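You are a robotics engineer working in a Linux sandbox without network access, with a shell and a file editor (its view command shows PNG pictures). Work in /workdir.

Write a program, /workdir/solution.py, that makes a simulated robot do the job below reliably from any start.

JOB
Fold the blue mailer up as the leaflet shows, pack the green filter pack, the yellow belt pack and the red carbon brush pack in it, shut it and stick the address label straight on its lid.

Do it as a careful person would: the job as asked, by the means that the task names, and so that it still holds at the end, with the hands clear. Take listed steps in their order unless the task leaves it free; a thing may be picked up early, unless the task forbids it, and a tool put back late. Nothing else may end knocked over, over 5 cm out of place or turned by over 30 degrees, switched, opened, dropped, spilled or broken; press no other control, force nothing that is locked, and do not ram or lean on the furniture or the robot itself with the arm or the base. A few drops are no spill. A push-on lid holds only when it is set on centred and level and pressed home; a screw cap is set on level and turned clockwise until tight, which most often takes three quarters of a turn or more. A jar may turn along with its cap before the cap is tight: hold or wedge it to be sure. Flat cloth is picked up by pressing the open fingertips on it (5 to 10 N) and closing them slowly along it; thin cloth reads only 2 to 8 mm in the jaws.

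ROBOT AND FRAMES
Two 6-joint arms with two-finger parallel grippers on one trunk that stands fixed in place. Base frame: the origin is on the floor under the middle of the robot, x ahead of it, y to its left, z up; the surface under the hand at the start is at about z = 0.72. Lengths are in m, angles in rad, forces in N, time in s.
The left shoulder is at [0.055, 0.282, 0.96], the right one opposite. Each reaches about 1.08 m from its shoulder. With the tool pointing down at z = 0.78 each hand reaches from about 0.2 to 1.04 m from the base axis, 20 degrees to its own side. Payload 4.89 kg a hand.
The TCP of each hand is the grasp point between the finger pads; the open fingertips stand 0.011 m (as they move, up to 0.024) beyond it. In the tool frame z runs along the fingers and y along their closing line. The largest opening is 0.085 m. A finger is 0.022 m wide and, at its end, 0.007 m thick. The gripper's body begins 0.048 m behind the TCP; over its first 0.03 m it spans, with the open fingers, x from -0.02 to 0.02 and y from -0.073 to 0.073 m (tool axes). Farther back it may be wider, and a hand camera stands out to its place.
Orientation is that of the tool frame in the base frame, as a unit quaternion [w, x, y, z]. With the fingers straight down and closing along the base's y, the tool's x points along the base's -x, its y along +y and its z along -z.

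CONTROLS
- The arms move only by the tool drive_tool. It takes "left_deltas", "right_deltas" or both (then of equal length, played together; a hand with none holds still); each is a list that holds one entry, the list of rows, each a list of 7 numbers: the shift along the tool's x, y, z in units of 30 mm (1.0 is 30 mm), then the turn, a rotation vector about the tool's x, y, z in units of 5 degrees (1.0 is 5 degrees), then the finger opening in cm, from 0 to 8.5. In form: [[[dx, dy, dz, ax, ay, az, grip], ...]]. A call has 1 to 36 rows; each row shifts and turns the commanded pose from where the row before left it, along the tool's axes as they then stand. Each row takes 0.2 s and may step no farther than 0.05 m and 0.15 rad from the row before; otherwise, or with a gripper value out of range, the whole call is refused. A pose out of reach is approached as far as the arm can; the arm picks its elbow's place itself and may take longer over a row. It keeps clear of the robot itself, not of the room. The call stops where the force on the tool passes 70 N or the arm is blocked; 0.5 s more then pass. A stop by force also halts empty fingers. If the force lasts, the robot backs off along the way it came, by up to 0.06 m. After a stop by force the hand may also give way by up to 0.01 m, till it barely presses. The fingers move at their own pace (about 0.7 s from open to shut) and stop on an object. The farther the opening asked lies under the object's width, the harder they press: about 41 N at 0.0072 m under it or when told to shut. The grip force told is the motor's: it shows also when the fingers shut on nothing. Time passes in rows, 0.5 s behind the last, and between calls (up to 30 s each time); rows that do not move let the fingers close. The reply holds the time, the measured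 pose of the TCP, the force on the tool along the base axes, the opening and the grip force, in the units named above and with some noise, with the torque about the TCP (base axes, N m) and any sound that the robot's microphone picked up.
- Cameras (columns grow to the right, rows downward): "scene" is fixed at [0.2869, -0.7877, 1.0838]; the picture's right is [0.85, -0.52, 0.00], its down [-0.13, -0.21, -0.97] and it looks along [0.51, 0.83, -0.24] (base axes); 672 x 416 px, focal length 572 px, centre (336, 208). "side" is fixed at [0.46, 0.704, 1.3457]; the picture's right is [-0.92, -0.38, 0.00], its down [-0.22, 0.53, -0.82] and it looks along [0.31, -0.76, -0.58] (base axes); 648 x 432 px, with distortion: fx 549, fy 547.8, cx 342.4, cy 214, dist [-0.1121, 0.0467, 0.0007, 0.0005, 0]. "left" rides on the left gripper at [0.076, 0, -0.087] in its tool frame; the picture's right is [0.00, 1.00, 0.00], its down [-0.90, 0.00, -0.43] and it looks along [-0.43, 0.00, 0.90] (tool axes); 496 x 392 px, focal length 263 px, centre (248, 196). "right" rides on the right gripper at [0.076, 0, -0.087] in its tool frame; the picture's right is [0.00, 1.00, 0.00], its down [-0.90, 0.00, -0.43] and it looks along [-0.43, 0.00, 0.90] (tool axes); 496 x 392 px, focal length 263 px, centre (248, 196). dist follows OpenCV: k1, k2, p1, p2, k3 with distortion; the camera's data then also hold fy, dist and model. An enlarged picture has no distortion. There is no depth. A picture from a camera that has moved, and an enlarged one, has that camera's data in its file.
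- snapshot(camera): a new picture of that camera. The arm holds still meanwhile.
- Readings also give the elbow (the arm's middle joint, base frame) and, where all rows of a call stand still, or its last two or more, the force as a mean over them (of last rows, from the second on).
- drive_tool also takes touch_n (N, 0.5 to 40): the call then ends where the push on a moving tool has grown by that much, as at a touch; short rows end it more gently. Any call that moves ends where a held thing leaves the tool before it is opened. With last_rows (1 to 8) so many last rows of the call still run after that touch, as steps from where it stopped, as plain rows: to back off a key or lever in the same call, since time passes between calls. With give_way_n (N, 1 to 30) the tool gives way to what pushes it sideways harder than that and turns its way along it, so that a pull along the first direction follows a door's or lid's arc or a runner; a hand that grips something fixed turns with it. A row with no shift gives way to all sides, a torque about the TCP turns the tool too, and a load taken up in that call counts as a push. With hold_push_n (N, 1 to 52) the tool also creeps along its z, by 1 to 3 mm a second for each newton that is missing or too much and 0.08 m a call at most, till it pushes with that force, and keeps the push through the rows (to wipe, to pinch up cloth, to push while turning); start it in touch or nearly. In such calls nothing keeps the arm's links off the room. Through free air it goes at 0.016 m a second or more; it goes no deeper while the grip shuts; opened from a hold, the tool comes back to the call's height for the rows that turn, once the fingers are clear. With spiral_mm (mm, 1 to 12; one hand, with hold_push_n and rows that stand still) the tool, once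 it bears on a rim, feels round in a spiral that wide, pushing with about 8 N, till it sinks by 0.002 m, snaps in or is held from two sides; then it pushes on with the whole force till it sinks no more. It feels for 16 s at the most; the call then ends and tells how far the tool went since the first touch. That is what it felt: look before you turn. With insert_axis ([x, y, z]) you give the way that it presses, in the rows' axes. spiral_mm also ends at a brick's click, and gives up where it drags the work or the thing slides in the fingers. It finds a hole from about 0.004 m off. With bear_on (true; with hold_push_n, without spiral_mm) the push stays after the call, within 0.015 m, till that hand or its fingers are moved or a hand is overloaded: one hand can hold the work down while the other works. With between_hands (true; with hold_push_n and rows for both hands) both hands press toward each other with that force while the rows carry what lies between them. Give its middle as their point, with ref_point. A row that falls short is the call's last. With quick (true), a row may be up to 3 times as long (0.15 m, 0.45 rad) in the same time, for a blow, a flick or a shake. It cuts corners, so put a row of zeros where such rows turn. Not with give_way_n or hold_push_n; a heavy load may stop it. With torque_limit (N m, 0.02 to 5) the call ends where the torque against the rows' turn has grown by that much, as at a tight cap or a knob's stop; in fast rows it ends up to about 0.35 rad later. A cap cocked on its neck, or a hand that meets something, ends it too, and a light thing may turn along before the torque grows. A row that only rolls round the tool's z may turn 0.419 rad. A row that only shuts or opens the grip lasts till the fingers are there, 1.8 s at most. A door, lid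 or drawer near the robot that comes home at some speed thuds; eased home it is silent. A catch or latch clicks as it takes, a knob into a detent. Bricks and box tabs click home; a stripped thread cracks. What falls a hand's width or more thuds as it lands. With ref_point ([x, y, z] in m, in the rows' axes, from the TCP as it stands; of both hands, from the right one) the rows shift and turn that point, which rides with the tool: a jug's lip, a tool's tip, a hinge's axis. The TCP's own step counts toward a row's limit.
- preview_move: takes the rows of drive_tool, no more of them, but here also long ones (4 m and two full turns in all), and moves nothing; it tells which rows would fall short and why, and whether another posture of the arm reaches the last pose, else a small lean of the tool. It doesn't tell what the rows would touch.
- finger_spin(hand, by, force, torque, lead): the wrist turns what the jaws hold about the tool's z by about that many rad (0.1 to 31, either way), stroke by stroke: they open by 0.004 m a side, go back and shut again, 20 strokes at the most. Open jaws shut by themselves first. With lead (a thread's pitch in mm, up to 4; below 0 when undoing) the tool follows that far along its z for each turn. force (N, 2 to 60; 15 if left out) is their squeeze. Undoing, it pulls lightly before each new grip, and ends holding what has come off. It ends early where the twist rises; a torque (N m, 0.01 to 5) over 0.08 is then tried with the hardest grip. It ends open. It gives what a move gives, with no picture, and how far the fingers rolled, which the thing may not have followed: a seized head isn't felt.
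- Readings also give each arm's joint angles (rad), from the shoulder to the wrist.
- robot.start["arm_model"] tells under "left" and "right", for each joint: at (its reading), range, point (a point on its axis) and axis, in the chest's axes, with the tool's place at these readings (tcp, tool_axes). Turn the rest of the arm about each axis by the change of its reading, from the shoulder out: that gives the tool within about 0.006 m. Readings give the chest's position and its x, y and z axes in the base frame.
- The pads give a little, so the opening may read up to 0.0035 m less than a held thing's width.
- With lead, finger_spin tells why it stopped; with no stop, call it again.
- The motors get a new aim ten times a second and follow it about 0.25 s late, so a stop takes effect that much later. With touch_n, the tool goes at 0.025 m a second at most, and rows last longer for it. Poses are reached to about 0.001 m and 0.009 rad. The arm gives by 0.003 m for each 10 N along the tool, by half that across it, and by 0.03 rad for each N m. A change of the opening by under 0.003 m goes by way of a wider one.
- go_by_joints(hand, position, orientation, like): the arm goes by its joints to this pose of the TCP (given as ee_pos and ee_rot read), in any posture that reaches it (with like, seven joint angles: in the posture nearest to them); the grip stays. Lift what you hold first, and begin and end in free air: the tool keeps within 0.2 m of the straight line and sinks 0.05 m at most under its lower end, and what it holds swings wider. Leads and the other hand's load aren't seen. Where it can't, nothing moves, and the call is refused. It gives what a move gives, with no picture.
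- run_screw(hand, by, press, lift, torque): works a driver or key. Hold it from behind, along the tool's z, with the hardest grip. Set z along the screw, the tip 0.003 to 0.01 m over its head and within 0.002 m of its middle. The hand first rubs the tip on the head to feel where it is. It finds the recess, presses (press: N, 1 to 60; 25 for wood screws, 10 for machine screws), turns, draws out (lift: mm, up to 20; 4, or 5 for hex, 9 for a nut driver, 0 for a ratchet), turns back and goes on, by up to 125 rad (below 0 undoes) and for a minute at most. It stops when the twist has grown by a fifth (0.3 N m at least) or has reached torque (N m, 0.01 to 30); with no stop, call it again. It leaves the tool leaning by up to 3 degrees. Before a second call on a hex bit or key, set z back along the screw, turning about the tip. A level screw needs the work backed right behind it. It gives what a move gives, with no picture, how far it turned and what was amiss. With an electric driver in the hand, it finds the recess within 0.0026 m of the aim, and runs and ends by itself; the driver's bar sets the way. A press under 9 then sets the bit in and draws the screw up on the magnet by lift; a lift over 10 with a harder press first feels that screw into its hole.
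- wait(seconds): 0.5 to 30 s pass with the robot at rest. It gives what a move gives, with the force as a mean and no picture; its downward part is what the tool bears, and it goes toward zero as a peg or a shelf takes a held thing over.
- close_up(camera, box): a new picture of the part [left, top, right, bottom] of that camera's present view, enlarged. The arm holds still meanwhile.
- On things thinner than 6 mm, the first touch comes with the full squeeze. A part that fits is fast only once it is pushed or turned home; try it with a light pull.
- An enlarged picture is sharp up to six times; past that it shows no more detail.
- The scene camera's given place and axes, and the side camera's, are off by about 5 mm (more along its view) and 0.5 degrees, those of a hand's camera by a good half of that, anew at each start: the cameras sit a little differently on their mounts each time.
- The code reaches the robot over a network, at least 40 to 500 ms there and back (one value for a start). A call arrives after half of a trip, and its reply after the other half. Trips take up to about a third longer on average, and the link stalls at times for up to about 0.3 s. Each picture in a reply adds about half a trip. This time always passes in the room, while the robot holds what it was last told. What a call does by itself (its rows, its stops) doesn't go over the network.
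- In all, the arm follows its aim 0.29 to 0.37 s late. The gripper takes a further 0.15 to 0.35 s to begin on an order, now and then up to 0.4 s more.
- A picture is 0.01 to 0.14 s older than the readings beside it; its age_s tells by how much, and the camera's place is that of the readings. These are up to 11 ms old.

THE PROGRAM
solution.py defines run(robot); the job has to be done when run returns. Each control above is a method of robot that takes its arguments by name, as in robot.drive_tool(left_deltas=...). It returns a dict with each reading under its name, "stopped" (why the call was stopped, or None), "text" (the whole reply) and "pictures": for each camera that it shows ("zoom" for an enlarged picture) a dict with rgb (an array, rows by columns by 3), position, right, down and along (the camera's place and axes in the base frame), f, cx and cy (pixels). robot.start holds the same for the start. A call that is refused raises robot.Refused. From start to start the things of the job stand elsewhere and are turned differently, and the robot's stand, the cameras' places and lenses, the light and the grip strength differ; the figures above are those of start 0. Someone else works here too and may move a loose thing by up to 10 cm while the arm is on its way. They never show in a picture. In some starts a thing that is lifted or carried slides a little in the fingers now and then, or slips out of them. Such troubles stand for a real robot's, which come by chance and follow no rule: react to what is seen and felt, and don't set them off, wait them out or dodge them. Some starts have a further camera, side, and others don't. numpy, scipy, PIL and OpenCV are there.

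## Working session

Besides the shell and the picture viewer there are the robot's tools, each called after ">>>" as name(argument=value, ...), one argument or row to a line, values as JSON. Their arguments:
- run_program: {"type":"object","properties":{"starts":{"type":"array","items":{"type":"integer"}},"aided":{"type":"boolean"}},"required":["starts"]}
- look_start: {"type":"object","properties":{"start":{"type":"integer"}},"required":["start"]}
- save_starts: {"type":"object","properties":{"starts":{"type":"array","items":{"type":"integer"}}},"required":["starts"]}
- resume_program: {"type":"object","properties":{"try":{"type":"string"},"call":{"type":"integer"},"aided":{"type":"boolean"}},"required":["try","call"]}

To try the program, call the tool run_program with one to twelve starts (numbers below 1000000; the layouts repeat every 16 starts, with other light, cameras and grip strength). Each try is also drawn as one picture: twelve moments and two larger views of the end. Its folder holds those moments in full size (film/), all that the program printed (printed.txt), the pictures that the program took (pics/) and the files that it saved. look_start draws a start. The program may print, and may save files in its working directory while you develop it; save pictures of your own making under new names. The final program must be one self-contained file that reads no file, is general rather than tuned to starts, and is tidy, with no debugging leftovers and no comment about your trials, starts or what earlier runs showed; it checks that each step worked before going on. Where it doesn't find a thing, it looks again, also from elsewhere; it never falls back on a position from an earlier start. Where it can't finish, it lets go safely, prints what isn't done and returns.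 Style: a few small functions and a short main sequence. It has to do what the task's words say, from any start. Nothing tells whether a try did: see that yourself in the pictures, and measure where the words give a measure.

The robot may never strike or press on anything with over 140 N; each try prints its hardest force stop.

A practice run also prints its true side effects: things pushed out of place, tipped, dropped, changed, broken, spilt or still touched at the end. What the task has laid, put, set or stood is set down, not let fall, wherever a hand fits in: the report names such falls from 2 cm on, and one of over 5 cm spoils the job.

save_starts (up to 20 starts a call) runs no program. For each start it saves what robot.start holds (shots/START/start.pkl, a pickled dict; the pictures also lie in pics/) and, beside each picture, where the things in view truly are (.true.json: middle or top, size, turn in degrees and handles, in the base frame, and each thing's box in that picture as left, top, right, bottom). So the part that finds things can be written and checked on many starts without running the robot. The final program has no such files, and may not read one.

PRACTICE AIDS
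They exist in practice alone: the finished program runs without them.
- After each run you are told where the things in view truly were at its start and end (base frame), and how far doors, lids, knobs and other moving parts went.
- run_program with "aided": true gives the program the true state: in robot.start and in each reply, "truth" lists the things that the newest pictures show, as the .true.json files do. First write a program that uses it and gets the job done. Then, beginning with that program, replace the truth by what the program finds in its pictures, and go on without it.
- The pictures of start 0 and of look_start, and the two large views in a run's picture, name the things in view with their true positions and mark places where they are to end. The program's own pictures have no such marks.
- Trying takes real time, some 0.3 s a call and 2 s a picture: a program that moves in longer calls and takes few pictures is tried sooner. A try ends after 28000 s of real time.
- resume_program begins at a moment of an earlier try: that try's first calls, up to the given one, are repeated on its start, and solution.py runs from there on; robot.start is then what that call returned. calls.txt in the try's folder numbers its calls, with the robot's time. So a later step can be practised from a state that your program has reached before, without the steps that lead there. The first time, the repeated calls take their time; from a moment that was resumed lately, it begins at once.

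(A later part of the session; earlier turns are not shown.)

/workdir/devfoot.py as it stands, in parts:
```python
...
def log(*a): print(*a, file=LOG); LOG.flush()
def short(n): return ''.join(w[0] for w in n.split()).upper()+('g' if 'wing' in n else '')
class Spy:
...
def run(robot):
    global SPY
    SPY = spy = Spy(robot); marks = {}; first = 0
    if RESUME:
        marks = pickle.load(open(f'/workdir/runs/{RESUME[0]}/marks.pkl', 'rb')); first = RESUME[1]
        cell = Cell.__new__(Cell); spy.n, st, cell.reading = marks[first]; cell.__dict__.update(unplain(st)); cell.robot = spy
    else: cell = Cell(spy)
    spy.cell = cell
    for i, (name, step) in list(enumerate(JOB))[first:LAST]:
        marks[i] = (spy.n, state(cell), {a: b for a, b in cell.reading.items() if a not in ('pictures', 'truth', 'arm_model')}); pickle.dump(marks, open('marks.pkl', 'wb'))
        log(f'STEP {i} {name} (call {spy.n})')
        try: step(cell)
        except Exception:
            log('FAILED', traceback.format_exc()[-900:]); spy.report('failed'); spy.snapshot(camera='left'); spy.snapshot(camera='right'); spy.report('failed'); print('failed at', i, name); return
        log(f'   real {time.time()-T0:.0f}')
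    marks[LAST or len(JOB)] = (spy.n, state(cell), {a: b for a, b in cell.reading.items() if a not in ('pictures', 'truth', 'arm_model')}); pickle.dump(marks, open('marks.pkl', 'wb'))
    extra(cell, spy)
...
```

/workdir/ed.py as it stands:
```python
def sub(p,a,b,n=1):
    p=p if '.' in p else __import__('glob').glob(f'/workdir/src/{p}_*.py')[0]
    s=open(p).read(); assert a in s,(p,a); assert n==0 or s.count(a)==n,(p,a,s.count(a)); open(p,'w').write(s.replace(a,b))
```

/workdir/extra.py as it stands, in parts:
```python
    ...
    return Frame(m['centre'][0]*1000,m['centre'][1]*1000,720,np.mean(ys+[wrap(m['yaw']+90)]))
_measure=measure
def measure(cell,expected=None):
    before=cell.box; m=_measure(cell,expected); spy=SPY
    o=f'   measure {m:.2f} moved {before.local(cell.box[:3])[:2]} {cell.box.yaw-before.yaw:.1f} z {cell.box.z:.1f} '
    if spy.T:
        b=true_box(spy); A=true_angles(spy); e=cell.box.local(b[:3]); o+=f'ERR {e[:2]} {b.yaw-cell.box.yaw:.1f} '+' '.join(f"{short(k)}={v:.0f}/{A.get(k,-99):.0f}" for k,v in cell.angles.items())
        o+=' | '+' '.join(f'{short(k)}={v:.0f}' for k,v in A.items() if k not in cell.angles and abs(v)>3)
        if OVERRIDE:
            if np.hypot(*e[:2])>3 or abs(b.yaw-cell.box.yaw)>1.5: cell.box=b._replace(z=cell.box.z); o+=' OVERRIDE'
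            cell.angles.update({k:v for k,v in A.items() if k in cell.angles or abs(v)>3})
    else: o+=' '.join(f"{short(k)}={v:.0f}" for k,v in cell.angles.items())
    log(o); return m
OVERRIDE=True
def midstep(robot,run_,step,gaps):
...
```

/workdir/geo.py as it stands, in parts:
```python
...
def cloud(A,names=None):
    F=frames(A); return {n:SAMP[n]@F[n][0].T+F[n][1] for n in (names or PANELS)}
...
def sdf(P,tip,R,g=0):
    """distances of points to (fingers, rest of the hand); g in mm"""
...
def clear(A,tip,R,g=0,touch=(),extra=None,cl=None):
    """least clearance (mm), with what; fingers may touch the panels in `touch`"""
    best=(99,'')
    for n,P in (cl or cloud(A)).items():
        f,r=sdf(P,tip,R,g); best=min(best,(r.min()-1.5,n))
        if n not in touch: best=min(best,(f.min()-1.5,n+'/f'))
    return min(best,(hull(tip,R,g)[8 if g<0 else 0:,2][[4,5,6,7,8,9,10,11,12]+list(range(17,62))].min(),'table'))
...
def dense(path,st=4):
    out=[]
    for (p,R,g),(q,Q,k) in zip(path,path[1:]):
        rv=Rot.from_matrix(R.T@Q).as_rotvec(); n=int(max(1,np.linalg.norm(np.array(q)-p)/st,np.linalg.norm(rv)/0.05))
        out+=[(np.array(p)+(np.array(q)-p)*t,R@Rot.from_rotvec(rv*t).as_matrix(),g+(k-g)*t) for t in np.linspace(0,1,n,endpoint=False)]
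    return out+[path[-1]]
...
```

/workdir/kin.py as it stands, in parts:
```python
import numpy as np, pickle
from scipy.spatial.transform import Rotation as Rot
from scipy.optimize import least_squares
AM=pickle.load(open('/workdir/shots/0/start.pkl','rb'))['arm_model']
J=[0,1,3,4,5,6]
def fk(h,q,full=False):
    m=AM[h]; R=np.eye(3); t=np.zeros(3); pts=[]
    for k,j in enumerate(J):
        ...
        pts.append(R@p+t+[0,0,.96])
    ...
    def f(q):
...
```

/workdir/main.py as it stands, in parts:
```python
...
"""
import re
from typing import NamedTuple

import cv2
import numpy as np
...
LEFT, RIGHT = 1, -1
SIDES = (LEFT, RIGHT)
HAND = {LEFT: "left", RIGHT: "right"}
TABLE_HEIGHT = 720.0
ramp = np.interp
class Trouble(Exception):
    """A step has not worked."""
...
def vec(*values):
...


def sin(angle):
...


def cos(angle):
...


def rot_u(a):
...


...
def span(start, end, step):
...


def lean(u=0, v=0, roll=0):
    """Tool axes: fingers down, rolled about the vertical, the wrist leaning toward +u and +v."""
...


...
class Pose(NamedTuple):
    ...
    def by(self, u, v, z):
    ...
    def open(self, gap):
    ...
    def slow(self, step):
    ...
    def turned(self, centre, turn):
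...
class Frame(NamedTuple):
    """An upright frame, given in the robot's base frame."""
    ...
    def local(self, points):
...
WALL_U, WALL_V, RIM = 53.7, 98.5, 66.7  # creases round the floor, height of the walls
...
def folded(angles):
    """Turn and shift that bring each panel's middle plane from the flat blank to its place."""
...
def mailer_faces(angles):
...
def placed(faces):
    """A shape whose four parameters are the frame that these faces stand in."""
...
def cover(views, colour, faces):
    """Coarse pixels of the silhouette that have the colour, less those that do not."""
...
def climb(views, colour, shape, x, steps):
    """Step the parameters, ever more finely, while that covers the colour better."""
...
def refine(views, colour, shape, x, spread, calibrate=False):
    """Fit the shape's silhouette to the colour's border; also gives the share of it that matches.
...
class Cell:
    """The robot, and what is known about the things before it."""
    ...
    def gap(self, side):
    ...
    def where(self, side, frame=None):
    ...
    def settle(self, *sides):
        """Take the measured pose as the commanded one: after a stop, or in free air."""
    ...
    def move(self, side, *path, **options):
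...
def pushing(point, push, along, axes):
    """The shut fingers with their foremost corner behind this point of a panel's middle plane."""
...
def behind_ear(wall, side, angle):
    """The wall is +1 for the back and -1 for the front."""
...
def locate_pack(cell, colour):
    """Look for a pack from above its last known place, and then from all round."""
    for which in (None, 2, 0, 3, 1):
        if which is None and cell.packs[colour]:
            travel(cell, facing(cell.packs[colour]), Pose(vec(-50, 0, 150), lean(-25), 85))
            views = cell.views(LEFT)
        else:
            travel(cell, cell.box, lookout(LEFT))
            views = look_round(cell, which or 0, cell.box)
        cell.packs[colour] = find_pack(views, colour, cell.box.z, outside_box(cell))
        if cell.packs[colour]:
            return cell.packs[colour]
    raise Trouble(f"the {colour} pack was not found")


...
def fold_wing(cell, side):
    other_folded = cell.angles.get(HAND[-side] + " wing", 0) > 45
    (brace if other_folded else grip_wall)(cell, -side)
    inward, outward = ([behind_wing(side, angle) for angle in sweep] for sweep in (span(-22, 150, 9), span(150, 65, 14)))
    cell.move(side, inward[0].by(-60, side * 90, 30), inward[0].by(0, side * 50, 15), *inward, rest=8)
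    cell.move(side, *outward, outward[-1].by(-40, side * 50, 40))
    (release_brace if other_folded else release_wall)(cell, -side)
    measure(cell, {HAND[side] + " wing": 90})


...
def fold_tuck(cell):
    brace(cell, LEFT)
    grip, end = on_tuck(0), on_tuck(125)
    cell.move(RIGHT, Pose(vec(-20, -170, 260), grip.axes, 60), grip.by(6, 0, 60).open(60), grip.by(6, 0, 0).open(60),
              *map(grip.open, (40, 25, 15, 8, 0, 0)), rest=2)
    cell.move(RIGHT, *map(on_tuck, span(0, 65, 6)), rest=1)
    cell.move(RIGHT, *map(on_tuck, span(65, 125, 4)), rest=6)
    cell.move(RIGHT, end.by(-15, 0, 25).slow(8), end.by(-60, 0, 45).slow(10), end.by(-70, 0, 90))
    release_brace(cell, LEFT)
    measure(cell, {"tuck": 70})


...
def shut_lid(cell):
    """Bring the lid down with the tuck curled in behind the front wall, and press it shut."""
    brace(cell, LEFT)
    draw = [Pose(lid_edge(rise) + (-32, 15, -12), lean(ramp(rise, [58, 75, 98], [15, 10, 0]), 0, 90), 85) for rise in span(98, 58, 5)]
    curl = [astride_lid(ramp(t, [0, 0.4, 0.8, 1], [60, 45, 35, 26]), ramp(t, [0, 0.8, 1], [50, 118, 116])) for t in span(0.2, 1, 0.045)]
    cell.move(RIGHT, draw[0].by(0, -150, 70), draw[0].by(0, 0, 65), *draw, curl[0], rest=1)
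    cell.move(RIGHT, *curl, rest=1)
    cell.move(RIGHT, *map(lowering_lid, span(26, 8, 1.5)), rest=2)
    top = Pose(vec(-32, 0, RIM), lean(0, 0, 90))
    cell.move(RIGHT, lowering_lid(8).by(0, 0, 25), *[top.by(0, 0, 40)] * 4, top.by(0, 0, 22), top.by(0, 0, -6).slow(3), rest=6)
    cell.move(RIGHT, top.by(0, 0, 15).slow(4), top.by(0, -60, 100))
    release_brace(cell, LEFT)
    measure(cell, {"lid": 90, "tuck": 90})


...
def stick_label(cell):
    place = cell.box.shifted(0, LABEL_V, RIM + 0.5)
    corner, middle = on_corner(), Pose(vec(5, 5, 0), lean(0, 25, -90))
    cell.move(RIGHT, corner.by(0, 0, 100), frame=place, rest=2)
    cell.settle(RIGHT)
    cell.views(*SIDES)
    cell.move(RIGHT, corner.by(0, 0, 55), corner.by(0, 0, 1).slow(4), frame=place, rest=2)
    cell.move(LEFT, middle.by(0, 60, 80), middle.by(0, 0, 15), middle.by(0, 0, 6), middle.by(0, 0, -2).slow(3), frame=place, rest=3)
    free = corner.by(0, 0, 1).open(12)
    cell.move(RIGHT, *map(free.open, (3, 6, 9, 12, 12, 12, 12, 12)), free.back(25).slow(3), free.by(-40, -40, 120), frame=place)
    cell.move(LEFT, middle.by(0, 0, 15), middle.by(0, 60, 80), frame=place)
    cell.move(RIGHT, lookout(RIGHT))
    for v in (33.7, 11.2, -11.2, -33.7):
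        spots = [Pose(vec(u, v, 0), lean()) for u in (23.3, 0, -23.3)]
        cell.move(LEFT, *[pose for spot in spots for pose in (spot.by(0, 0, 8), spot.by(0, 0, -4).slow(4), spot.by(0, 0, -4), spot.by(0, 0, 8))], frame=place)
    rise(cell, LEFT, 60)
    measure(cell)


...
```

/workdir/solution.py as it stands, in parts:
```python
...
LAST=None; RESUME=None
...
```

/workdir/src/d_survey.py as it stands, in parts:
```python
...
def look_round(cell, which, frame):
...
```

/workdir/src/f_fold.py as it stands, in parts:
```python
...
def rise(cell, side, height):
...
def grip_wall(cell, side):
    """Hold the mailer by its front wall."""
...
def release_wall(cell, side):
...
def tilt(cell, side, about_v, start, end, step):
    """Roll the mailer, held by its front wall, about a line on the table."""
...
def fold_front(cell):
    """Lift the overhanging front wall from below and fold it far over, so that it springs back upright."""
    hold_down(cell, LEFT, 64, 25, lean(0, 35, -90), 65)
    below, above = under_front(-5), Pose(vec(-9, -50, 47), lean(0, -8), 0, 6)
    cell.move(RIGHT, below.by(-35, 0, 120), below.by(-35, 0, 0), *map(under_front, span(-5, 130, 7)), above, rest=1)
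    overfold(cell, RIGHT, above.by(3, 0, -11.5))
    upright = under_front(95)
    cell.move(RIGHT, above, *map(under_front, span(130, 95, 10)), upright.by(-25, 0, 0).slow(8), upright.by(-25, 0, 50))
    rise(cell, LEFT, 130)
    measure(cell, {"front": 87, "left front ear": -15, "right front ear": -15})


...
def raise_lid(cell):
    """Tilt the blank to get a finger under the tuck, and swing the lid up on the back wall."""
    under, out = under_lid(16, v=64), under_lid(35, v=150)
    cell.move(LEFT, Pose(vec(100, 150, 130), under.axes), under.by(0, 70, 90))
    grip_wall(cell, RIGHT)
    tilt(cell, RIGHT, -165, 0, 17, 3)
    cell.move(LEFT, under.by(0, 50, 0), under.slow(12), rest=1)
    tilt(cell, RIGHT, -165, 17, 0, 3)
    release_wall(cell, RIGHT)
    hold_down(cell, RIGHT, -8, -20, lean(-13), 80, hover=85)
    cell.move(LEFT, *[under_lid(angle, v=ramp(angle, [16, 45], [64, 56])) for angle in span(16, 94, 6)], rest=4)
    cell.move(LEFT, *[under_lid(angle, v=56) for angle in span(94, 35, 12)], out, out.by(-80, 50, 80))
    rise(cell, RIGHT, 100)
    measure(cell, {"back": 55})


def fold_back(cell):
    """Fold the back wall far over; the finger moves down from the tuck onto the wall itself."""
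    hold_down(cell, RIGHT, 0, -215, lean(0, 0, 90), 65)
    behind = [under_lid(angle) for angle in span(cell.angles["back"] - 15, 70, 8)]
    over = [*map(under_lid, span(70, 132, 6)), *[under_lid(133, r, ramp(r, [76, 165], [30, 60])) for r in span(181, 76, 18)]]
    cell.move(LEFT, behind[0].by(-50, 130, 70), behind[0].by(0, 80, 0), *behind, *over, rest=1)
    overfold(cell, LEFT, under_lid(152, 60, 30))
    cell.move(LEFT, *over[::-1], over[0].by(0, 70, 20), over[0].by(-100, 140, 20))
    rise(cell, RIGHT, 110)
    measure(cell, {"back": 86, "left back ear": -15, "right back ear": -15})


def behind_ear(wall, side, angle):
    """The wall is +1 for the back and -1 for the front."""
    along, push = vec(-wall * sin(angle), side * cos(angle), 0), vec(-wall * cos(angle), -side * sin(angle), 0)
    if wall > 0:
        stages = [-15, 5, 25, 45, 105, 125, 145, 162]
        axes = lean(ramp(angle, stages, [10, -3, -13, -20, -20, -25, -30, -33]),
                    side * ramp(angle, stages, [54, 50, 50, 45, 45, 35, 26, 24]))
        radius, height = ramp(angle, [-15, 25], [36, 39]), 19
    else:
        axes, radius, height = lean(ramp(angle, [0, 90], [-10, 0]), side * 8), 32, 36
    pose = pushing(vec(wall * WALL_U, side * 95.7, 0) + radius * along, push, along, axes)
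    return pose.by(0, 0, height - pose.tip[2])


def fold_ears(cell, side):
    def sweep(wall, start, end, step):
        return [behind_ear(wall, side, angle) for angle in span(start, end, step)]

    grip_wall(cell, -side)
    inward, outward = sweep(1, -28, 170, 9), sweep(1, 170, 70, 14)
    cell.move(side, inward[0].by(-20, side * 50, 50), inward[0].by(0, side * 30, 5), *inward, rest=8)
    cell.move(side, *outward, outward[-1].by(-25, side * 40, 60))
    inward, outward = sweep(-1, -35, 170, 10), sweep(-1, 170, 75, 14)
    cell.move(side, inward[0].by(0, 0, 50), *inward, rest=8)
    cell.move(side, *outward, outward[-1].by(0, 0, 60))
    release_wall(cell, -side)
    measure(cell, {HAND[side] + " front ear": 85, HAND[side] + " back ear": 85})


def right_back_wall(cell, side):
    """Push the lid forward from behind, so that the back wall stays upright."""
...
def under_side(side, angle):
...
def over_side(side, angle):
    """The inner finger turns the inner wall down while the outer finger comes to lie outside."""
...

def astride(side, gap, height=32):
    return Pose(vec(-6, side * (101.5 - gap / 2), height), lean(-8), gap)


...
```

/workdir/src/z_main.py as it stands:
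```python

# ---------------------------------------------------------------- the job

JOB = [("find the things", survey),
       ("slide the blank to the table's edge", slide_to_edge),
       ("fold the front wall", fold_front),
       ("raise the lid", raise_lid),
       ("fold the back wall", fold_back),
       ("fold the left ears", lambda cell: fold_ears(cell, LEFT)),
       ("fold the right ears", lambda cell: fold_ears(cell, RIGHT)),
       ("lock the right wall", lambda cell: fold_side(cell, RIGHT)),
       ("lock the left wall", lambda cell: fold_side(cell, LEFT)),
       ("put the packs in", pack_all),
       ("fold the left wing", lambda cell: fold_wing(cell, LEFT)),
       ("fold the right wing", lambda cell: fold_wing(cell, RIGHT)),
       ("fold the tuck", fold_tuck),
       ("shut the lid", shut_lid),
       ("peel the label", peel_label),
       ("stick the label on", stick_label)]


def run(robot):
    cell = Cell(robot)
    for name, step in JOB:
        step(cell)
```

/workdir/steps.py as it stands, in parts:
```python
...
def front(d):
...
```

```bash
cd /workdir && cat geo.py | cut -c1-220; cat dry.py | cut -c1-220; cat off.py | cut -c1-220
```

```text
import numpy as np, cv2
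from scipy.spatial.transform import Rotation as Rot
np.set_printoptions(precision=1,suppress=True,linewidth=170)
def S(a): return np.sin(np.radians(a))
def C(a): return np.cos(np.radians(a))
def rx(d): return np.array([[1,0,0],[0,C(d),-S(d)],[0,S(d),C(d)]])
def ry(d): return np.array([[C(d),0,S(d)],[0,1,0],[-S(d),0,C(d)]])
def rz(d): return np.array([[C(d),-S(d),0],[S(d),C(d),0],[0,0,1]])
DOWN=np.diag([-1.,1.,-1.]); Z=np.array([0,0,1.])
def lean(lu,lv,roll=0): return rx(-lv)@ry(lu)@rz(roll)@DOWN
def span(a,b,st): return np.linspace(a,b,int(np.ceil(abs(b-a)/st))+1)
def rect(u0,u1,v0,v1): return [(u0,v0),(u1,v0),(u1,v1),(u0,v1)]
EAR=[(57.3,95.7),(57.3,141),(61,144.7),(99,144.7),(113.5,120),(114.7,95.7)]
WING=[(120,87.5),(126,105),(137,120),(163,142.5),(194.5,142.5),(214,87.5)]
TUCK=[(221.5,-83),(261,-83),(274,-78),(279,-65),(279,65),(274,78),(261,83),(221.5,83)]
PANELS={'base':(None,0,0,rect(-53.7,53.7,-98.5,98.5)),'front':('base',0,-53.7,rect(-116.7,-53.7,-95.7,95.7)),'back':('base',0,53.7,rect(53.7,117.5,-95.7,95.7)),
 'lid':('back',0,117.5,rect(117.5,221.5,-87.5,87.5)),'tuck':('lid',0,221.5,TUCK)}
for s,n in((1,'L'),(-1,'R')):
    m=lambda P,su=1:[(su*u,s*v) for u,v in P]
    PANELS.update({n+'fe':('front',1,s*95.7,m(EAR,-1)),n+'be':('back',1,s*95.7,m(EAR)),n+'wing':('lid',1,s*87.5,m(WING)),
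     n+'out':('base',1,s*98.5,m(rect(-55.3,55.3,98.5,162.2))),n+'top':(n+'out',1,s*162.2,m(rect(-51,51,162.2,168.8))),n+'in':(n+'top',1,s*168.8,m(rect(-48.3,48.3,168.8,230.5)))})
def frames(A):
    F={}
    for n,(par,ax,at,_) in PANELS.items():
        if par is None: F[n]=(np.eye(3),np.array([0,0,1.5])); continue
        a=A.get(n,0)*np.sign(at); R=ry(-a) if ax==0 else rx(a); p=np.eye(3)[ax]*at
        F[n]=(F[par][0]@R,F[par][0]@(p-R@p)+F[par][1])
    return F
def place(A,n,u,v,t=0):
    R,o=frames(A)[n]; return R@np.array([u,v,t],float)+o
def _samples(P,st=5):
    P=np.array(P,float); E=np.vstack([a+np.linspace(0,1,int(np.linalg.norm(b-a)/2.5)+1,endpoint=False)[:,None]*(b-a) for a,b in zip(P,np.roll(P,-1,0))])
    G=np.array([(u,v) for u in np.arange(P[:,0].min(),P[:,0].max(),st) for v in np.arange(P[:,1].min(),P[:,1].max(),st) if cv2.pointPolygonTest(P.astype('f4'),(u,v),False)>0])
    X=np.vstack([E,G]); return np.c_[X,np.zeros(len(X))]
SAMP={n:_samples(p[3]) for n,p in PANELS.items()}
def cloud(A,names=None):
    F=frames(A); return {n:SAMP[n]@F[n][0].T+F[n][1] for n in (names or PANELS)}
def tipl(g): return np.interp(g,[0,20,40,60,85],[23.8,23.8,22.4,19,10.7])
def _box(x,y,h,x0,x1,y0,y1,h0,h1):
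    d=np.stack([np.maximum(x0-x,x-x1),np.maximum(y0-y,y-y1),np.maximum(h0-h,h-h1)])
    return np.sqrt((np.maximum(d,0)**2).sum(0))+np.minimum(d.max(0),0)
def sdf(P,tip,R,g=0):
    """distances of points to (fingers, rest of the hand); g in mm"""
    Q=(P-tip)@R; x,y,h=Q[:,0],np.abs(Q[:,1]),-Q[:,2]; H=h+23.8-tipl(g); k=g/2
    fin=np.minimum(_box(x,y,h,-11,11,k,k+6.5,0,38),_box(x,y,h,-11,11,k,k+12,7,40))
    out=np.interp(h,[38,45,80,105,118],[12+k,33+.42*g,62+.13*g,55,38])
    link=_box(x,(y-out)*0.8,h,-19.5,19.5,-999,0,40,110); link=np.maximum(link,np.minimum(k-y,72-H)) if g>0 else link
    body=_box(0*x,np.hypot(x,y),H,-1,1,-99,38,112,215)*1.0; r=np.hypot(x,y)
    body=np.hypot(np.maximum(r-np.where(H>166,42,38),0),np.maximum(np.maximum(112-H,H-315),0))+np.minimum(np.maximum(r-38,112-H),0)*(H<315)
    rest=np.minimum.reduce([link,body,_box(x,y,H,62,100,-20,20,100,140),_box(x,y,H,30,80,-12,12,125,148),_box(x,y,H,-55,-31,-18,18,101,142)])
    return fin,rest
def hull(tip,R,g=0):
    k=g/2; dh=23.8-tipl(g)
    P=[(x,s*y,h) for s in(1,-1) for x,y,h in[(a*11,k+6.5,0) for a in(1,-1)]+[(a*11,k+12,7) for a in(1,-1)]+[(a*19.5,33+.42*g,45) for a in(1,-1)]+[(a*19.5,62+.13*g,80) for a in(1,-1)]
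       +[(100,20,100-dh),(100,20,140-dh),(62,20,100-dh),(-55,18,101-dh),(-55,18,142-dh)]]+[(42*C(a),42*S(a),h-dh) for a in range(0,360,30) for h in(112,215,310)]
    return tip+(np.array(P,float)*[1,1,-1])@R.T
def clear(A,tip,R,g=0,touch=(),extra=None,cl=None):
    """least clearance (mm), with what; fingers may touch the panels in `touch`"""
    best=(99,'')
    for n,P in (cl or cloud(A)).items():
        f,r=sdf(P,tip,R,g); best=min(best,(r.min()-1.5,n))
        if n not in touch: best=min(best,(f.min()-1.5,n+'/f'))
    return min(best,(hull(tip,R,g)[8 if g<0 else 0:,2][[4,5,6,7,8,9,10,11,12]+list(range(17,62))].min(),'table'))
CORNERS=np.array([(x,y*s,-z) for x in(-11,11) for s in(-1,1) for y,z in((6.5,0),(12,7))],float)
def poke(p,n,R,along=None):
    P=CORNERS@R.T; k=P@n; c=(np.exp(k)@P)/np.exp(k).sum()
    return p-n*k.max()-(0 if along is None else along*(c@along))
def children(n):
    out=[n]
    for k,p in PANELS.items():
        if p[0] in out: out.append(k)
    return out
def dense(path,st=4):
    out=[]
    for (p,R,g),(q,Q,k) in zip(path,path[1:]):
        rv=Rot.from_matrix(R.T@Q).as_rotvec(); n=int(max(1,np.linalg.norm(np.array(q)-p)/st,np.linalg.norm(rv)/0.05))
        out+=[(np.array(p)+(np.array(q)-p)*t,R@Rot.from_rotvec(rv*t).as_matrix(),g+(k-g)*t) for t in np.linspace(0,1,n,endpoint=False)]
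    return out+[path[-1]]
def sim(path,A,hinges=(),touch=(),every=4,ignore=(),lim={},rest=None):
    """quasi-static: fingers push the first hinge that is under its limit"""
    A=dict(A); rep=[]; worst=(99,''); env=0
    for i,(p,R,g) in enumerate(dense(path)):
        dist=lambda:min(sdf(P,p,R,g)[0].min() for P in cloud(A,touch).values())-1.5
        if touch:
            k=0
            while dist()<0 and k<40:
                h=[x for x in hinges if A.get(x,0)<lim.get(x,180)]
                if not h: break
                A[h[0]]=A.get(h[0],0)+0.5; k+=1
            gap=dist()
        else: gap=0
        c=clear(A,p,R,g,(*touch,*ignore)); worst=min(worst,c); H=hull(p,R,g); low=H[H[:,2]<90]
        if len(low): env=max(env,np.abs(low[:,1]).max())
        if i%every==0: rep.append('/'.join(f'{A.get(h,0):.0f}' for h in hinges)+(f'~{gap:.0f}' if abs(gap)>1.2 else '')+f':{c[0]:.0f}{c[1] if c[0]<12 else ""}')
    print(*rep,'\n  => worst',f'{worst[0]:.1f}',worst[1],'end',{h:A.get(h,0) for h in hinges},f'envelope {env:.0f}'); return A
"""offline: planner + reach/joint check with the true layouts"""
import sys, pickle, numpy as np
exec(open('/workdir/main.py').read())
import kin, lay
np.set_printoptions(precision=0, suppress=True, linewidth=200)
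import json, glob
def truth(s):
    th,O,R=lay.layout(s); F=lambda n,dz,dy=0:Frame(*(np.array(th[n]['centre'][:2])*1000),dz,wrap(th[n]['yaw']+dy))
    return F('blue mailer',720,90),F('address label',795,90),{n.split()[0]:F(n,720) for n in ('green filter pack','red carbon brush pack','yellow belt pack')}
class Fake:
    Refused=Exception
    def __init__(s,n):
        s.start=pickle.load(open(f'/workdir/shots/{n}/start.pkl','rb')); s.st=dict(s.start); s.st['text']=''; s.rows=0; s.issues={}
        s.q={h:np.array(s.st[h+'_joint angles'])[kin.J] for h in ('left','right')}; s.step=''; s.near={}
    def drive_tool(s,**k):
        for h in ('left','right'):
            if h+'_deltas' not in k: continue
            p=np.array(s.st[h+'_ee_pos']); R=Rotation.from_quat(np.roll(s.st[h+'_ee_rot'],-1)).as_matrix(); rows=k[h+'_deltas'][0]
            for i,r in enumerate(rows):
                assert np.linalg.norm(r[:3])*30<=50 and np.linalg.norm(r[3:6])*5<=8.59 and 0<=r[6]<=8.5,r
                p=p+R@np.array(r[:3])*.03; R=R@Rotation.from_rotvec(np.radians(np.array(r[3:6])*5)).as_matrix()
                if i%3==2 or i==len(rows)-1:
                    q,e=kin.ik(h,p,R,s.q[h]); m=kin.AM[h]['range']; s.q[h]=q
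                    mar=[min(q[a]-m[j][0],m[j][1]-q[a]) for a,j in enumerate(kin.J)]
                    if e>0.002 and len(sys.argv)==2: print(s.step,h,p*1000,R[:,2]*100,round(e*1000))
                    if e>0.002: s.issues[s.step,h[0],f'j{np.argmin(mar)}']=max(round(e*1000),s.issues.get((s.step,h[0],f'j{np.argmin(mar)}'),0))
                    elif abs(np.sin(q[4]))<0.25: s.issues[s.step,h[0],'sing']=min(round(abs(np.degrees(np.arcsin(np.sin(q[4]))))),s.issues.get((s.step,h[0],'sing'),99))
            s.st[h+'_ee_pos']=p; s.st[h+'_ee_rot']=np.roll(Rotation.from_matrix(R).as_quat(),1); g=r[6]*10
            s.st[h+'_finger_gap']=(g+9 if g in(41,27,33) else max(g,2))/1000
        s.rows+=len(rows)+3; s.st['stopped']=None; return dict(s.st)
def go(n,full=True):
    global calibrate,measure,find_pack,find_label,rake
    f=Fake(n); c=Cell(f); c.box,c.label,c.packs=truth(n); packs=dict(c.packs); label=c.label
    tabs=pickle.load(open('/workdir/tables.pkl','rb')); c.table=Frame(*tabs[n]); Cell.views=lambda s,*a,**k:[]
    def measure(cell,e=None): look_round(cell,0,cell.box); cell.angles.update(e or {}); cell.box=cell.box._replace(z=720)
    calibrate=lambda *a:0; find_pack=lambda v,col,z,a:c.packs[col] or packs[col]; find_label=lambda *a:label
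    g=workplace(c); way=glide(c.box,g,10)
    feeder=c.label.world([(u,v,0) for u in span(-35,107,15) for v in span(-60,60,15)]); P=np.vstack([p.world(flat_face(*PACKS[k][:2])) for k,p in c.packs.items()])
    o=f'{n} goal {np.array(g)[[0,1,3]]} shift {c.table.local(g[:3])[:2]-c.table.local(c.box[:3])[:2]} turn {g.yaw-c.box.yaw:.0f} clear {np.array([min(clearance(x,BLANK,feeder) for x in way),clearance(g,ELBOWROOM,feeder),
    if full:
        for w in (0,1,2): f.step=0; look_round(c,w,c.box._replace(yaw=c.table.yaw))
        for i,(name,step) in list(enumerate(JOB))[1:]: f.step=i; step(c)
        o+=f' t={f.rows*.2:.0f} raked {[k for k in packs if np.hypot(*np.subtract(packs[k][:2],c.packs[k][:2]))>5]} '+' '.join(f'{a}{b}-{d}:{v}' for (a,b,d),v in f.issues.items())
    return o
if __name__=='__main__':
    from multiprocessing import Pool
    print(*Pool(2).map(go,[int(a) for a in sys.argv[1:]] or range(16)),sep='\n')
"""offline access to snapshots: views(run_dir) -> list of (n, tag, View, snap)"""
import sys, pickle, glob, os, time, numpy as np
exec(open('/workdir/main.py').read())
src=open('/workdir/devfoot.py').read(); exec(src[src.index('def short'):src.index('class Spy')]); exec(src[src.index('def state'):src.index('def run')])
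exec(open('/workdir/extra.py').read().split('_measure=')[0])
np.set_printoptions(precision=1, suppress=True, linewidth=200)
def load(f,mounts=None):
    d=pickle.load(open(f,'rb')); c=Cell.__new__(Cell); c.__dict__.update(unplain(d['state'])); c.reading=d['reading']
    if mounts: c.mounts=mounts
    side=1 if d['camera']=='left' else -1; d['cell']=c
    d['view']=lambda:c.views(side,pictures={d['camera']:d['picture']})[0]; d['n']=int(f[-7:-4]); return d
def snaps(run,mounts=None): return [load(f,mounts) for f in sorted(glob.glob(f'/workdir/runs/{run}/snap_*.pkl'))]
def pairs(S,key='measure'): return [(a,b) for a,b in zip(S,S[1:]) if b['n']==a['n']+1 and key in a['tag'] and a['camera']=='left' and b['camera']=='right']
class Tr:
    def __init__(s,*ds):
        s.n=0; s.T={t['name']:{**t,'n':0} for d in ds for t in d['truth'] or []}
def overlay(view,faces,col=(255,255,0)):
    im=(view.rgb*255).astype('u1').copy(); im[view.seen==0]//=2
    P=view.project(view.outline(faces)@np.vstack(faces))
    for p in P: cv2.circle(im,(int(p[0]),int(p[1])),1,col,-1)
    return im
def sheet(ims,cols,scale=1,out='/tmp/m.png'):
    ims=[cv2.resize(i,None,fx=scale,fy=scale,interpolation=cv2.INTER_AREA) for i in ims]; ims+=[ims[0]*0]*(-len(ims)%cols)
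    cv2.imwrite(out,np.vstack([np.hstack(ims[i:i+cols]) for i in range(0,len(ims),cols)])[...,::-1])
```

```bash
cd /workdir && cat > t_ear2.py <<'E'
import geo
exec(open('main.py').read())
def behind(side,angle,back,k):
    p=behind_ear(1,side,angle)
    return p.by(k*(88-back)*ramp(angle,[-20,20],[1,0]),0,0)
for back in (88,80,72,66):
  for start,k in ((-28,0),(-30,.6),(-35,.6),(-35,.8),(-40,.6)):
    side=-1
    inward=[behind(side,a,back,k) for a in span(start,0,9)]
    path=[inward[0].by(-20,side*50,50),inward[0].by(0,side*30,5),inward[0]]
    for ear in (-15,-29):
        A={'back':back,'front':87,'Rbe':ear,'Rfe':-15,'Lbe':87,'Lfe':87}
        D=geo.dense([(p.tip,p.axes,0) for p in path]); cl=geo.cloud(A)
        w=min(geo.clear(A,p,R,g,cl=cl) for p,R,g in D)
        e=min(min(x.min() for x in geo.sdf(cl['Rbe'],p,R,g))-1.5 for p,R,g in D)
        print(back,start,k,'ear',ear,f'{w[0]:.1f} {w[1]} | ear {e:.1f}',end='    ')
    print()
E
python3 t_ear2.py
```

```text
88 -28 0 ear -15 -0.6 Rbe/f | ear -0.6    88 -28 0 ear -29 -6.7 Rbe/f | ear -6.7    
88 -30 0.6 ear -15 -0.2 Rbe/f | ear -0.2    88 -30 0.6 ear -29 -5.9 Rbe/f | ear -5.9    
88 -35 0.6 ear -15 -0.3 Rbe/f | ear -0.3    88 -35 0.6 ear -29 -4.6 Rbe/f | ear -4.6    
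88 -35 0.8 ear -15 -0.3 Rbe/f | ear -0.3    88 -35 0.8 ear -29 -4.6 Rbe/f | ear -4.6    
88 -40 0.6 ear -15 0.2 Rbe/f | ear 0.2    88 -40 0.6 ear -29 -2.8 Rbe/f | ear -2.8    
80 -28 0 ear -15 -1.9 Rbe/f | ear -1.9    80 -28 0 ear -29 -7.4 Rbe/f | ear -7.4    
80 -30 0.6 ear -15 -0.6 Rbe/f | ear -0.6    80 -30 0.6 ear -29 -6.3 Rbe/f | ear -6.3    
80 -35 0.6 ear -15 -0.5 Rbe/f | ear -0.5    80 -35 0.6 ear -29 -4.2 Rbe/f | ear -4.2    
80 -35 0.8 ear -15 -0.2 Rbe/f | ear -0.2    80 -35 0.8 ear -29 -3.3 Rbe/f | ear -3.3    
80 -40 0.6 ear -15 -0.0 Rbe/f | ear -0.0    80 -40 0.6 ear -29 -2.4 Rbe/f | ear -2.4    
72 -28 0 ear -15 -6.5 Rbe/f | ear -6.5    72 -28 0 ear -29 -7.5 Rbe/f | ear -7.5    
72 -30 0.6 ear -15 -3.9 Rwing | ear -0.8    72 -30 0.6 ear -29 -6.7 Rbe/f | ear -6.7    
72 -35 0.6 ear -15 -2.5 Rwing | ear -1.8    72 -35 0.6 ear -29 -5.5 Rbe/f | ear -5.5    
72 -35 0.8 ear -15 -0.0 Rwing | ear 1.4    72 -35 0.8 ear -29 -3.0 Rbe/f | ear -3.0    
72 -40 0.6 ear -15 -0.9 Rwing | ear -0.1    72 -40 0.6 ear -29 -3.6 Rbe/f | ear -3.6    
66 -28 0 ear -15 -7.7 Rwing | ear -7.4    66 -28 0 ear -29 -7.7 Rwing | ear -7.3    
66 -30 0.6 ear -15 -6.9 Rwing | ear -1.2    66 -30 0.6 ear -29 -7.4 Rbe/f | ear -7.4    
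66 -35 0.6 ear -15 -8.0 Rwing | ear -0.3    66 -35 0.6 ear -29 -8.0 Rwing | ear -5.3    
66 -35 0.8 ear -15 -6.1 Rwing | ear 2.5    66 -35 0.8 ear -29 -6.1 Rwing | ear -1.5    
66 -40 0.6 ear -15 -8.1 Rwing | ear 0.2    66 -40 0.6 ear -29 -8.1 Rwing | ear -3.2    
```

```bash
cd /workdir && cat > t_ear2.py <<'E'
import geo, itertools
exec(open('main.py').read())
side=-1
CL={(b,e):geo.cloud({'back':b,'front':87,'Rbe':e,'Rfe':-22,'Lbe':87,'Lfe':87},['back','lid','Rbe','Rwing','Rfe','Rout','Rin']) for b in (88,80,73) for e in (-14,-29)}
def ev(start,k,lv,lu,r,out):
    res=[]
    for (b,e),cl in CL.items():
        ax=lean(lu,side*lv); a=start
        along, push = vec(-sin(a), side * cos(a), 0), vec(-cos(a), -side * sin(a), 0)
        p=pushing(vec(WALL_U, side * 95.7, 0) + r * along, push, along, ax); p=p.by(k*(88-b),0,19-p.tip[2])
        path=[p.by(-20,side*(out+25),50),p.by(0,side*out,3),p]
        D=geo.dense([(p.tip,p.axes,0) for p in path],6)
        res.append(min(geo.clear({},p,R,g,cl=cl) for p,R,g in D))
    return res
out=[]
for P in itertools.product((-35,-45,-55),(.6,.9),(54,60),(10,20),(36,42),(35,)):
    r=ev(*P); out.append((min(x[0] for x in r[::2])+.5*min(x[0] for x in r),P,r))
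for s,P,r in sorted(out,key=lambda x:-x[0])[:10]: print(P,' '.join(f'{a:.0f}{b}' for a,b in r))
E
python3 t_ear2.py
```

```text
(-55, 0.9, 54, 10, 42, 35) 12Rbe/f 5Rbe/f 13table 6Rbe/f 13table 7Rbe/f
(-45, 0.9, 54, 10, 42, 35) 11Rbe/f 3Rbe 12Rbe/f 6Rbe 11Rwing 7Rbe/f
(-55, 0.6, 54, 10, 42, 35) 12Rbe/f 5Rbe/f 11Rbe/f 4Rbe/f 11Rbe/f 3Rbe/f
(-55, 0.9, 54, 20, 42, 35) 9table 4Rbe/f 9table 5Rbe/f 9table 6Rbe/f
(-55, 0.6, 54, 20, 42, 35) 9table 4Rbe/f 9table 3Rbe/f 9table 3Rbe/f
(-45, 0.9, 54, 20, 42, 35) 9table 2Rbe/f 9table 5Rbe/f 9table 7Rbe/f
(-45, 0.6, 54, 20, 42, 35) 9table 2Rbe/f 9table 3Rbe/f 9Rbe/f 2Rbe/f
(-45, 0.6, 54, 10, 42, 35) 11Rbe/f 3Rbe 10Rbe/f 4Rbe/f 7Rwing 3Rbe/f
(-35, 0.6, 54, 20, 42, 35) 9Rbe/f -2Rbe/f 9table -1Rbe/f 9table -2Rbe/f
(-35, 0.9, 54, 20, 42, 35) 9Rbe/f -2Rbe/f 9table 1Rbe/f 9table 2Rbe/f
```

```bash
cd /workdir && cat > /tmp/e1.py <<'E'
from ed import sub
# ---- ears
sub('f','''        radius, height = ramp(angle, [-15, 25], [36, 39]), 19''','''        radius, height = ramp(angle, [-45, -15, 25], [42, 37, 39]), 19''')
sub('f','''def behind_ear(wall, side, angle):
    """The wall is +1 for the back and -1 for the front."""''','''def behind_ear(wall, side, angle, sag=0):
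    """The wall is +1 for the back and -1 for the front; it may sag outward by some degrees."""''')
sub('f','''    return pose.by(0, 0, height - pose.tip[2])


def fold_ears(cell, side):
    def sweep(wall, start, end, step):
        return [behind_ear(wall, side, angle) for angle in span(start, end, step)]

    grip_wall(cell, -side)
    inward, outward = sweep(1, -28, 170, 9), sweep(1, 170, 70, 14)
    cell.move(side, inward[0].by(-20, side * 50, 50), inward[0].by(0, side * 30, 5), *inward, rest=8)
    cell.move(side, *outward, outward[-1].by(-25, side * 40, 60))
    inward, outward = sweep(-1, -35, 170, 10), sweep(-1, 170, 75, 14)
    cell.move(side, inward[0].by(0, 0, 50), *inward, rest=8)
    cell.move(side, *outward, outward[-1].by(0, 0, 60))
    release_wall(cell, -side)
    measure(cell, {HAND[side] + " front ear": 85, HAND[side] + " back ear": 85})
''','''    return pose.by(wall * sag * ramp(angle, [-20, 30], [0.9, 0]), 0, height - pose.tip[2])


def fold_ears(cell, side):
    def sweep(wall, start, end, step):
        sag = max(88 - cell.angles["back" if wall > 0 else "front"], 0)
        return [behind_ear(wall, side, angle, sag) for angle in span(start, end, step)]

    grip_wall(cell, -side)
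    if cell.angles[HAND[side] + " back ear"] < 75:
        inward, outward = sweep(1, -48, 170, 9), sweep(1, 170, 70, 14)
        cell.move(side, inward[0].by(-20, side * 60, 50), inward[0].by(0, side * 35, 3), *inward, rest=8)
        cell.move(side, *outward, outward[-1].by(-25, side * 40, 60))
    inward, outward = sweep(-1, -48, 170, 10), sweep(-1, 170, 75, 14)
    cell.move(side, inward[0].by(0, 0, 50), *inward, rest=8)
    cell.move(side, *outward, outward[-1].by(0, 0, 60))
    release_wall(cell, -side)
''')
sub('f','''    measure(cell, {"front": 87, "left front ear": -15, "right front ear": -15})\n''','')
sub('f','''    measure(cell, {"back": 55})\n''','')
sub('f','''    measure(cell, {"back": 86, "left back ear": -15, "right back ear": -15})\n''','')
s=open('src/f_fold.py').read()
s=s[:s.index('def astride(')]+'''def astride(side, gap, height=35):
    return Pose(vec(-6, side * (101.5 - gap / 2), height), lean(-8), gap)


def roll_side(cell, side):
    """Tilt the mailer to get a finger under the side flap, raise it and roll it over the ears."""
    under = under_side(side, 12)
    cell.move(side, under.by(-55, 0, 80))
    tilt(cell, -side, -side * WALL_V, 0, 9.5, 2)
    cell.move(side, under.by(-45, 0, 0), under.slow(10), rest=1)
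    tilt(cell, -side, -side * WALL_V, 9.5, 0, 2)
    cell.move(side, *[under_side(side, angle) for angle in span(12, 100, 5)],
              *[over_side(side, angle) for angle in span(110, 180, 5)], rest=2)


def regain_side(cell, side):
    """Straddle a rolled side flap that has sprung open, and bring it upright."""
    poses = [astride(side, 50, 48).turned(vec(0, side * WALL_V, 0), rot_u(side * (angle - 90)))
             for angle in span(cell.angles[HAND[side] + " outer"] - 10, 90, 5)]
    cell.move(side, poses[0].back(70), *[pose.slow(10) for pose in poses], rest=1)


def lock_side(cell, side):
    """Fold a side wall over the ears, pinch it flat and press its tabs home."""
    outer, top, inner = (cell.angles.get(HAND[side] + part, 0) for part in (" outer", " top", " inner"))
    grip_wall(cell, -side)
    if cell.angles["back"] < 85:
        right_back_wall(cell, side)
    (regain_side if outer > 30 and top + inner > 80 else roll_side)(cell, side)
    pinch = [astride(side, gap) for gap in (45, 40, 35, 30, 25, 21, 18, 15, 12) for _ in range(2)]
    cell.move(side, astride(side, 50).slow(7), *pinch, rest=1)
    cell.move(side, astride(side, 11).open(0), rest=5)
    if cell.gap(side) > 12:
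        raise Trouble("the side wall does not fold flat")
    cell.move(side, astride(side, 10, 20).open(0).slow(3), rest=3)
    above = Pose(vec(-6, side * 93.5, 80), lean(-8))
    cell.move(side, *[astride(side, gap, 30) for gap in (14, 14, 14, 20, 25)], astride(side, 25, 80), *[above] * 3)
    cell.move(side, above.by(0, 0, -6), above.by(0, 0, -24).slow(3), rest=2)
    cell.move(side, above, above.by(-10, side * 40, 55))
    release_wall(cell, -side)
'''
open('src/f_fold.py','w').write(s)
sub('h','''    measure(cell, {HAND[side] + " wing": 90})\n''','')
sub('h','''    measure(cell, {"tuck": 70})\n''','')
sub('h','''    measure(cell, {"lid": 90, "tuck": 90})\n''','')
sub('g','''        cell.views(LEFT)
    measure(cell)
''','''        cell.views(LEFT)
''')
sub('i','''    rise(cell, LEFT, 60)
    measure(cell)
''','''    rise(cell, LEFT, 60)
''')
s=open('src/d_survey.py').read()
s=s[:s.index('def measure(')]+'''def fit_mailer(views, box, angles, changed):
    """The mailer's frame, its creases, and the match. The changed creases are tried at all angles."""
    names = list(angles)

    def shape(x):
        return placed(mailer_faces(dict(zip(names, x[4:]))))(x[:4])

    x = vec(*box, *angles.values())
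    for _ in range(2):
        for name in changed:
            k, expected = 4 + names.index(name), angles[name]
            trials = [np.r_[x[:k], angle, x[k + 1:]] for angle in (expected, *range(-20, 111, 10))]
            x = max(trials, key=lambda trial: cover(views, "blue", shape(trial)) - 0.3 * abs(trial[k] - expected))
        _, x = climb(views, "blue", shape, x, (2, 2, 0, 1, *[0] * len(names)))
    x, match = refine(views, "blue", shape, x, (10, 10, 0.1, 5, *[5] * len(names)))
    return Frame(*x[:4]), dict(zip(names, x[4:])), match


def measure(cell, expected=()):
    """Bring the hands up and see how the mailer lies and how far its creases are folded."""
    for which in (0, 0, 1, 0):
        before, views = cell.box, look_round(cell, which, cell.box)
        cell.box, angles, match = fit_mailer(views, before, {**cell.angles, **dict(expected)}, expected)
        if match > 0.6 and np.hypot(*before.local(cell.box[:3])[:2]) < 30:
            cell.angles = angles
            return
    raise Trouble("the mailer does not look as it should")
'''
open('src/d_survey.py','w').write(s)
open('src/z_main.py','w').write('''

# ---------------------------------------------------------------- the job

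def creases(side, angle, *parts):
    return {f"{HAND[side]} {part}": angle for part in parts}


def ears(wall):
    return {f"{name} {wall} ear": -17 for name in HAND.values()}


JOB = [  # what is done, how, and at what angles the creases should stand afterward
    ("find the things", survey, None),
    ("slide the blank to the table's edge", slide_to_edge, None),
    ("fold the front wall", fold_front, {"front": 87, **ears("front")}),
    ("raise the lid", raise_lid, {"back": 40}),
    ("fold the back wall", fold_back, {"back": 87, **ears("back")}),
    ("fold the left ears", partial(fold_ears, side=LEFT), creases(LEFT, 88, "front ear", "back ear")),
    ("fold the right ears", partial(fold_ears, side=RIGHT), creases(RIGHT, 88, "front ear", "back ear")),
    ("lock the right wall", partial(lock_side, side=RIGHT), creases(RIGHT, 90, "outer", "top", "inner")),
    ("lock the left wall", partial(lock_side, side=LEFT), creases(LEFT, 90, "outer", "top", "inner")),
    ("put the packs in", pack_all, {}),
    ("fold the left wing", partial(fold_wing, side=LEFT), creases(LEFT, 90, "wing")),
    ("fold the right wing", partial(fold_wing, side=RIGHT), creases(RIGHT, 90, "wing")),
    ("fold the tuck", fold_tuck, {"tuck": 70}),
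    ("shut the lid", shut_lid, {"lid": 90}),
    ("peel the label", peel_label, None),
    ("stick the label on", stick_label, {})]


def let_go(cell):
    """Set down what is carried, open the fingers and draw the hands up."""
    cell.settle(*SIDES)
    base = Frame(0, 0, 0, 0)
    for side in SIDES:
        if cell.gap(side) > 30 and cell.gap(side) > cell.aim[side].gap + 3 and cell.aim[side].axes[2, 2] < -0.9:
            pose = cell.where(side, base)
            cell.move(side, pose.by(0, 0, TABLE_HEIGHT + 10 - pose.tip[2]).slow(5), frame=base, touch_n=4)
        pose = cell.where(side, base).open(min(cell.gap(side) + 30, 85))
        cell.move(side, *[pose] * 4, pose.back(25).by(0, 0, 90).slow(15), frame=base)


def attempt(cell, action, expected):
    """Carry out a step and check it; after a failure, let go and see how things stand."""
    try:
        action(cell)
        if expected is not None:
            measure(cell, expected)
            for name, angle in expected.items():
                if angle > 0 and cell.angles[name] < angle - 14:
                    raise Trouble(f"the {name} crease stands at {cell.angles[name]:.0f} degrees")
        return True
    except (Trouble, cell.robot.Refused) as trouble:
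        print("Trouble:", trouble)
    with suppress(Trouble, cell.robot.Refused):
        let_go(cell)
        if cell.table:
            measure(cell, expected or {})
    return False


def run(robot):
    cell = Cell(robot)
    for done, (_, action, expected) in enumerate(JOB):
        if not any(attempt(cell, action, expected) for _ in range(3)):
            print("Not done:", "; ".join(name for name, *_ in JOB[done:]))
            return
    print("The mailer is folded, packed, shut and labelled.")
''')
sub('a','import re\nfrom typing','import re\nfrom contextlib import suppress\nfrom functools import partial\nfrom typing')
sub('devfoot.py','''for i, (name, step) in list(enumerate(JOB))[first:LAST]:''','''for i, (name, step, expected) in list(enumerate(JOB))[first:LAST]:''')
sub('devfoot.py','''        try: step(cell)
        except Exception:''','''        try:
            if not any(attempt(cell, step, expected) for _ in range(TRIES)): raise Trouble('gave up')
        except Exception:''')
sub('devfoot.py','''def short(n)''','''TRIES = 3
_print = print
def print(*a, **k):
    if k: return _print(*a, **k)
    log('   NOTE', *a)
def short(n)''')
sub('devfoot.py',"print('failed at', i, name)","_print('failed at', i, name)")
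sub('extra.py','''_measure=measure
def measure(cell,expected=None):
    before=cell.box; m=_measure(cell,expected); spy=SPY
''','''_measure=measure; _fit=fit_mailer; MATCH=[]
def fit_mailer(*a): r=_fit(*a); MATCH.append(round(r[2],2)); return r
def measure(cell,expected=()):
    before=cell.box; MATCH.clear(); spy=SPY
    try: _measure(cell,expected)
    except Trouble: log('   measure FAILED',MATCH); raise
    m=MATCH[-1]
    if len(MATCH)>1: log('   NOTE matches',MATCH)
''')
sub('extra.py','''' '.join(f"{short(k)}={v:.0f}/{A.get(k,-99):.0f}" for k,v in cell.angles.items())''','''' '.join(f"{short(k)}={v:.0f}/{A.get(k,-99):.0f}" for k,v in cell.angles.items() if k in expected or k in ('front','back') or abs(v-A.get(k,v))>8)''')
sub('extra.py','''    else: o+=' '.join(f"{short(k)}={v:.0f}" for k,v in cell.angles.items())''','''    else: o+=' '.join(f"{short(k)}={v:.0f}" for k,v in cell.angles.items() if k in expected or k in ('front','back'))''')
sub('extra.py','OVERRIDE=True','OVERRIDE=False')
sub('dry.py','''for i,(name,step) in list(enumerate(JOB))[1:]: f.step=i; step(c)''','''for i,(name,step,e) in list(enumerate(JOB))[1:]: f.step=i; step(c); e is None or measure(c,e)''')
sub('dry.py','''(g+9 if g in(41,27,33) else max(g,2))/1000''','''(g+9 if g in(41,27,33) else max(g,2))/1000''')
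E
python3 /tmp/e1.py && ./build.sh && python3 dry.py 0 2 | cut -c1-250
```

```text
0 goal [647.  -1.  -5.] shift [-29.  40.] turn -3 clear [45. 10. 11. 11.] t=480 raked [] 
2 goal [692.  68.   0.] shift [-53.  10.] turn 37 clear [44. 19.  2.  8.] t=500 raked ['red'] 
```

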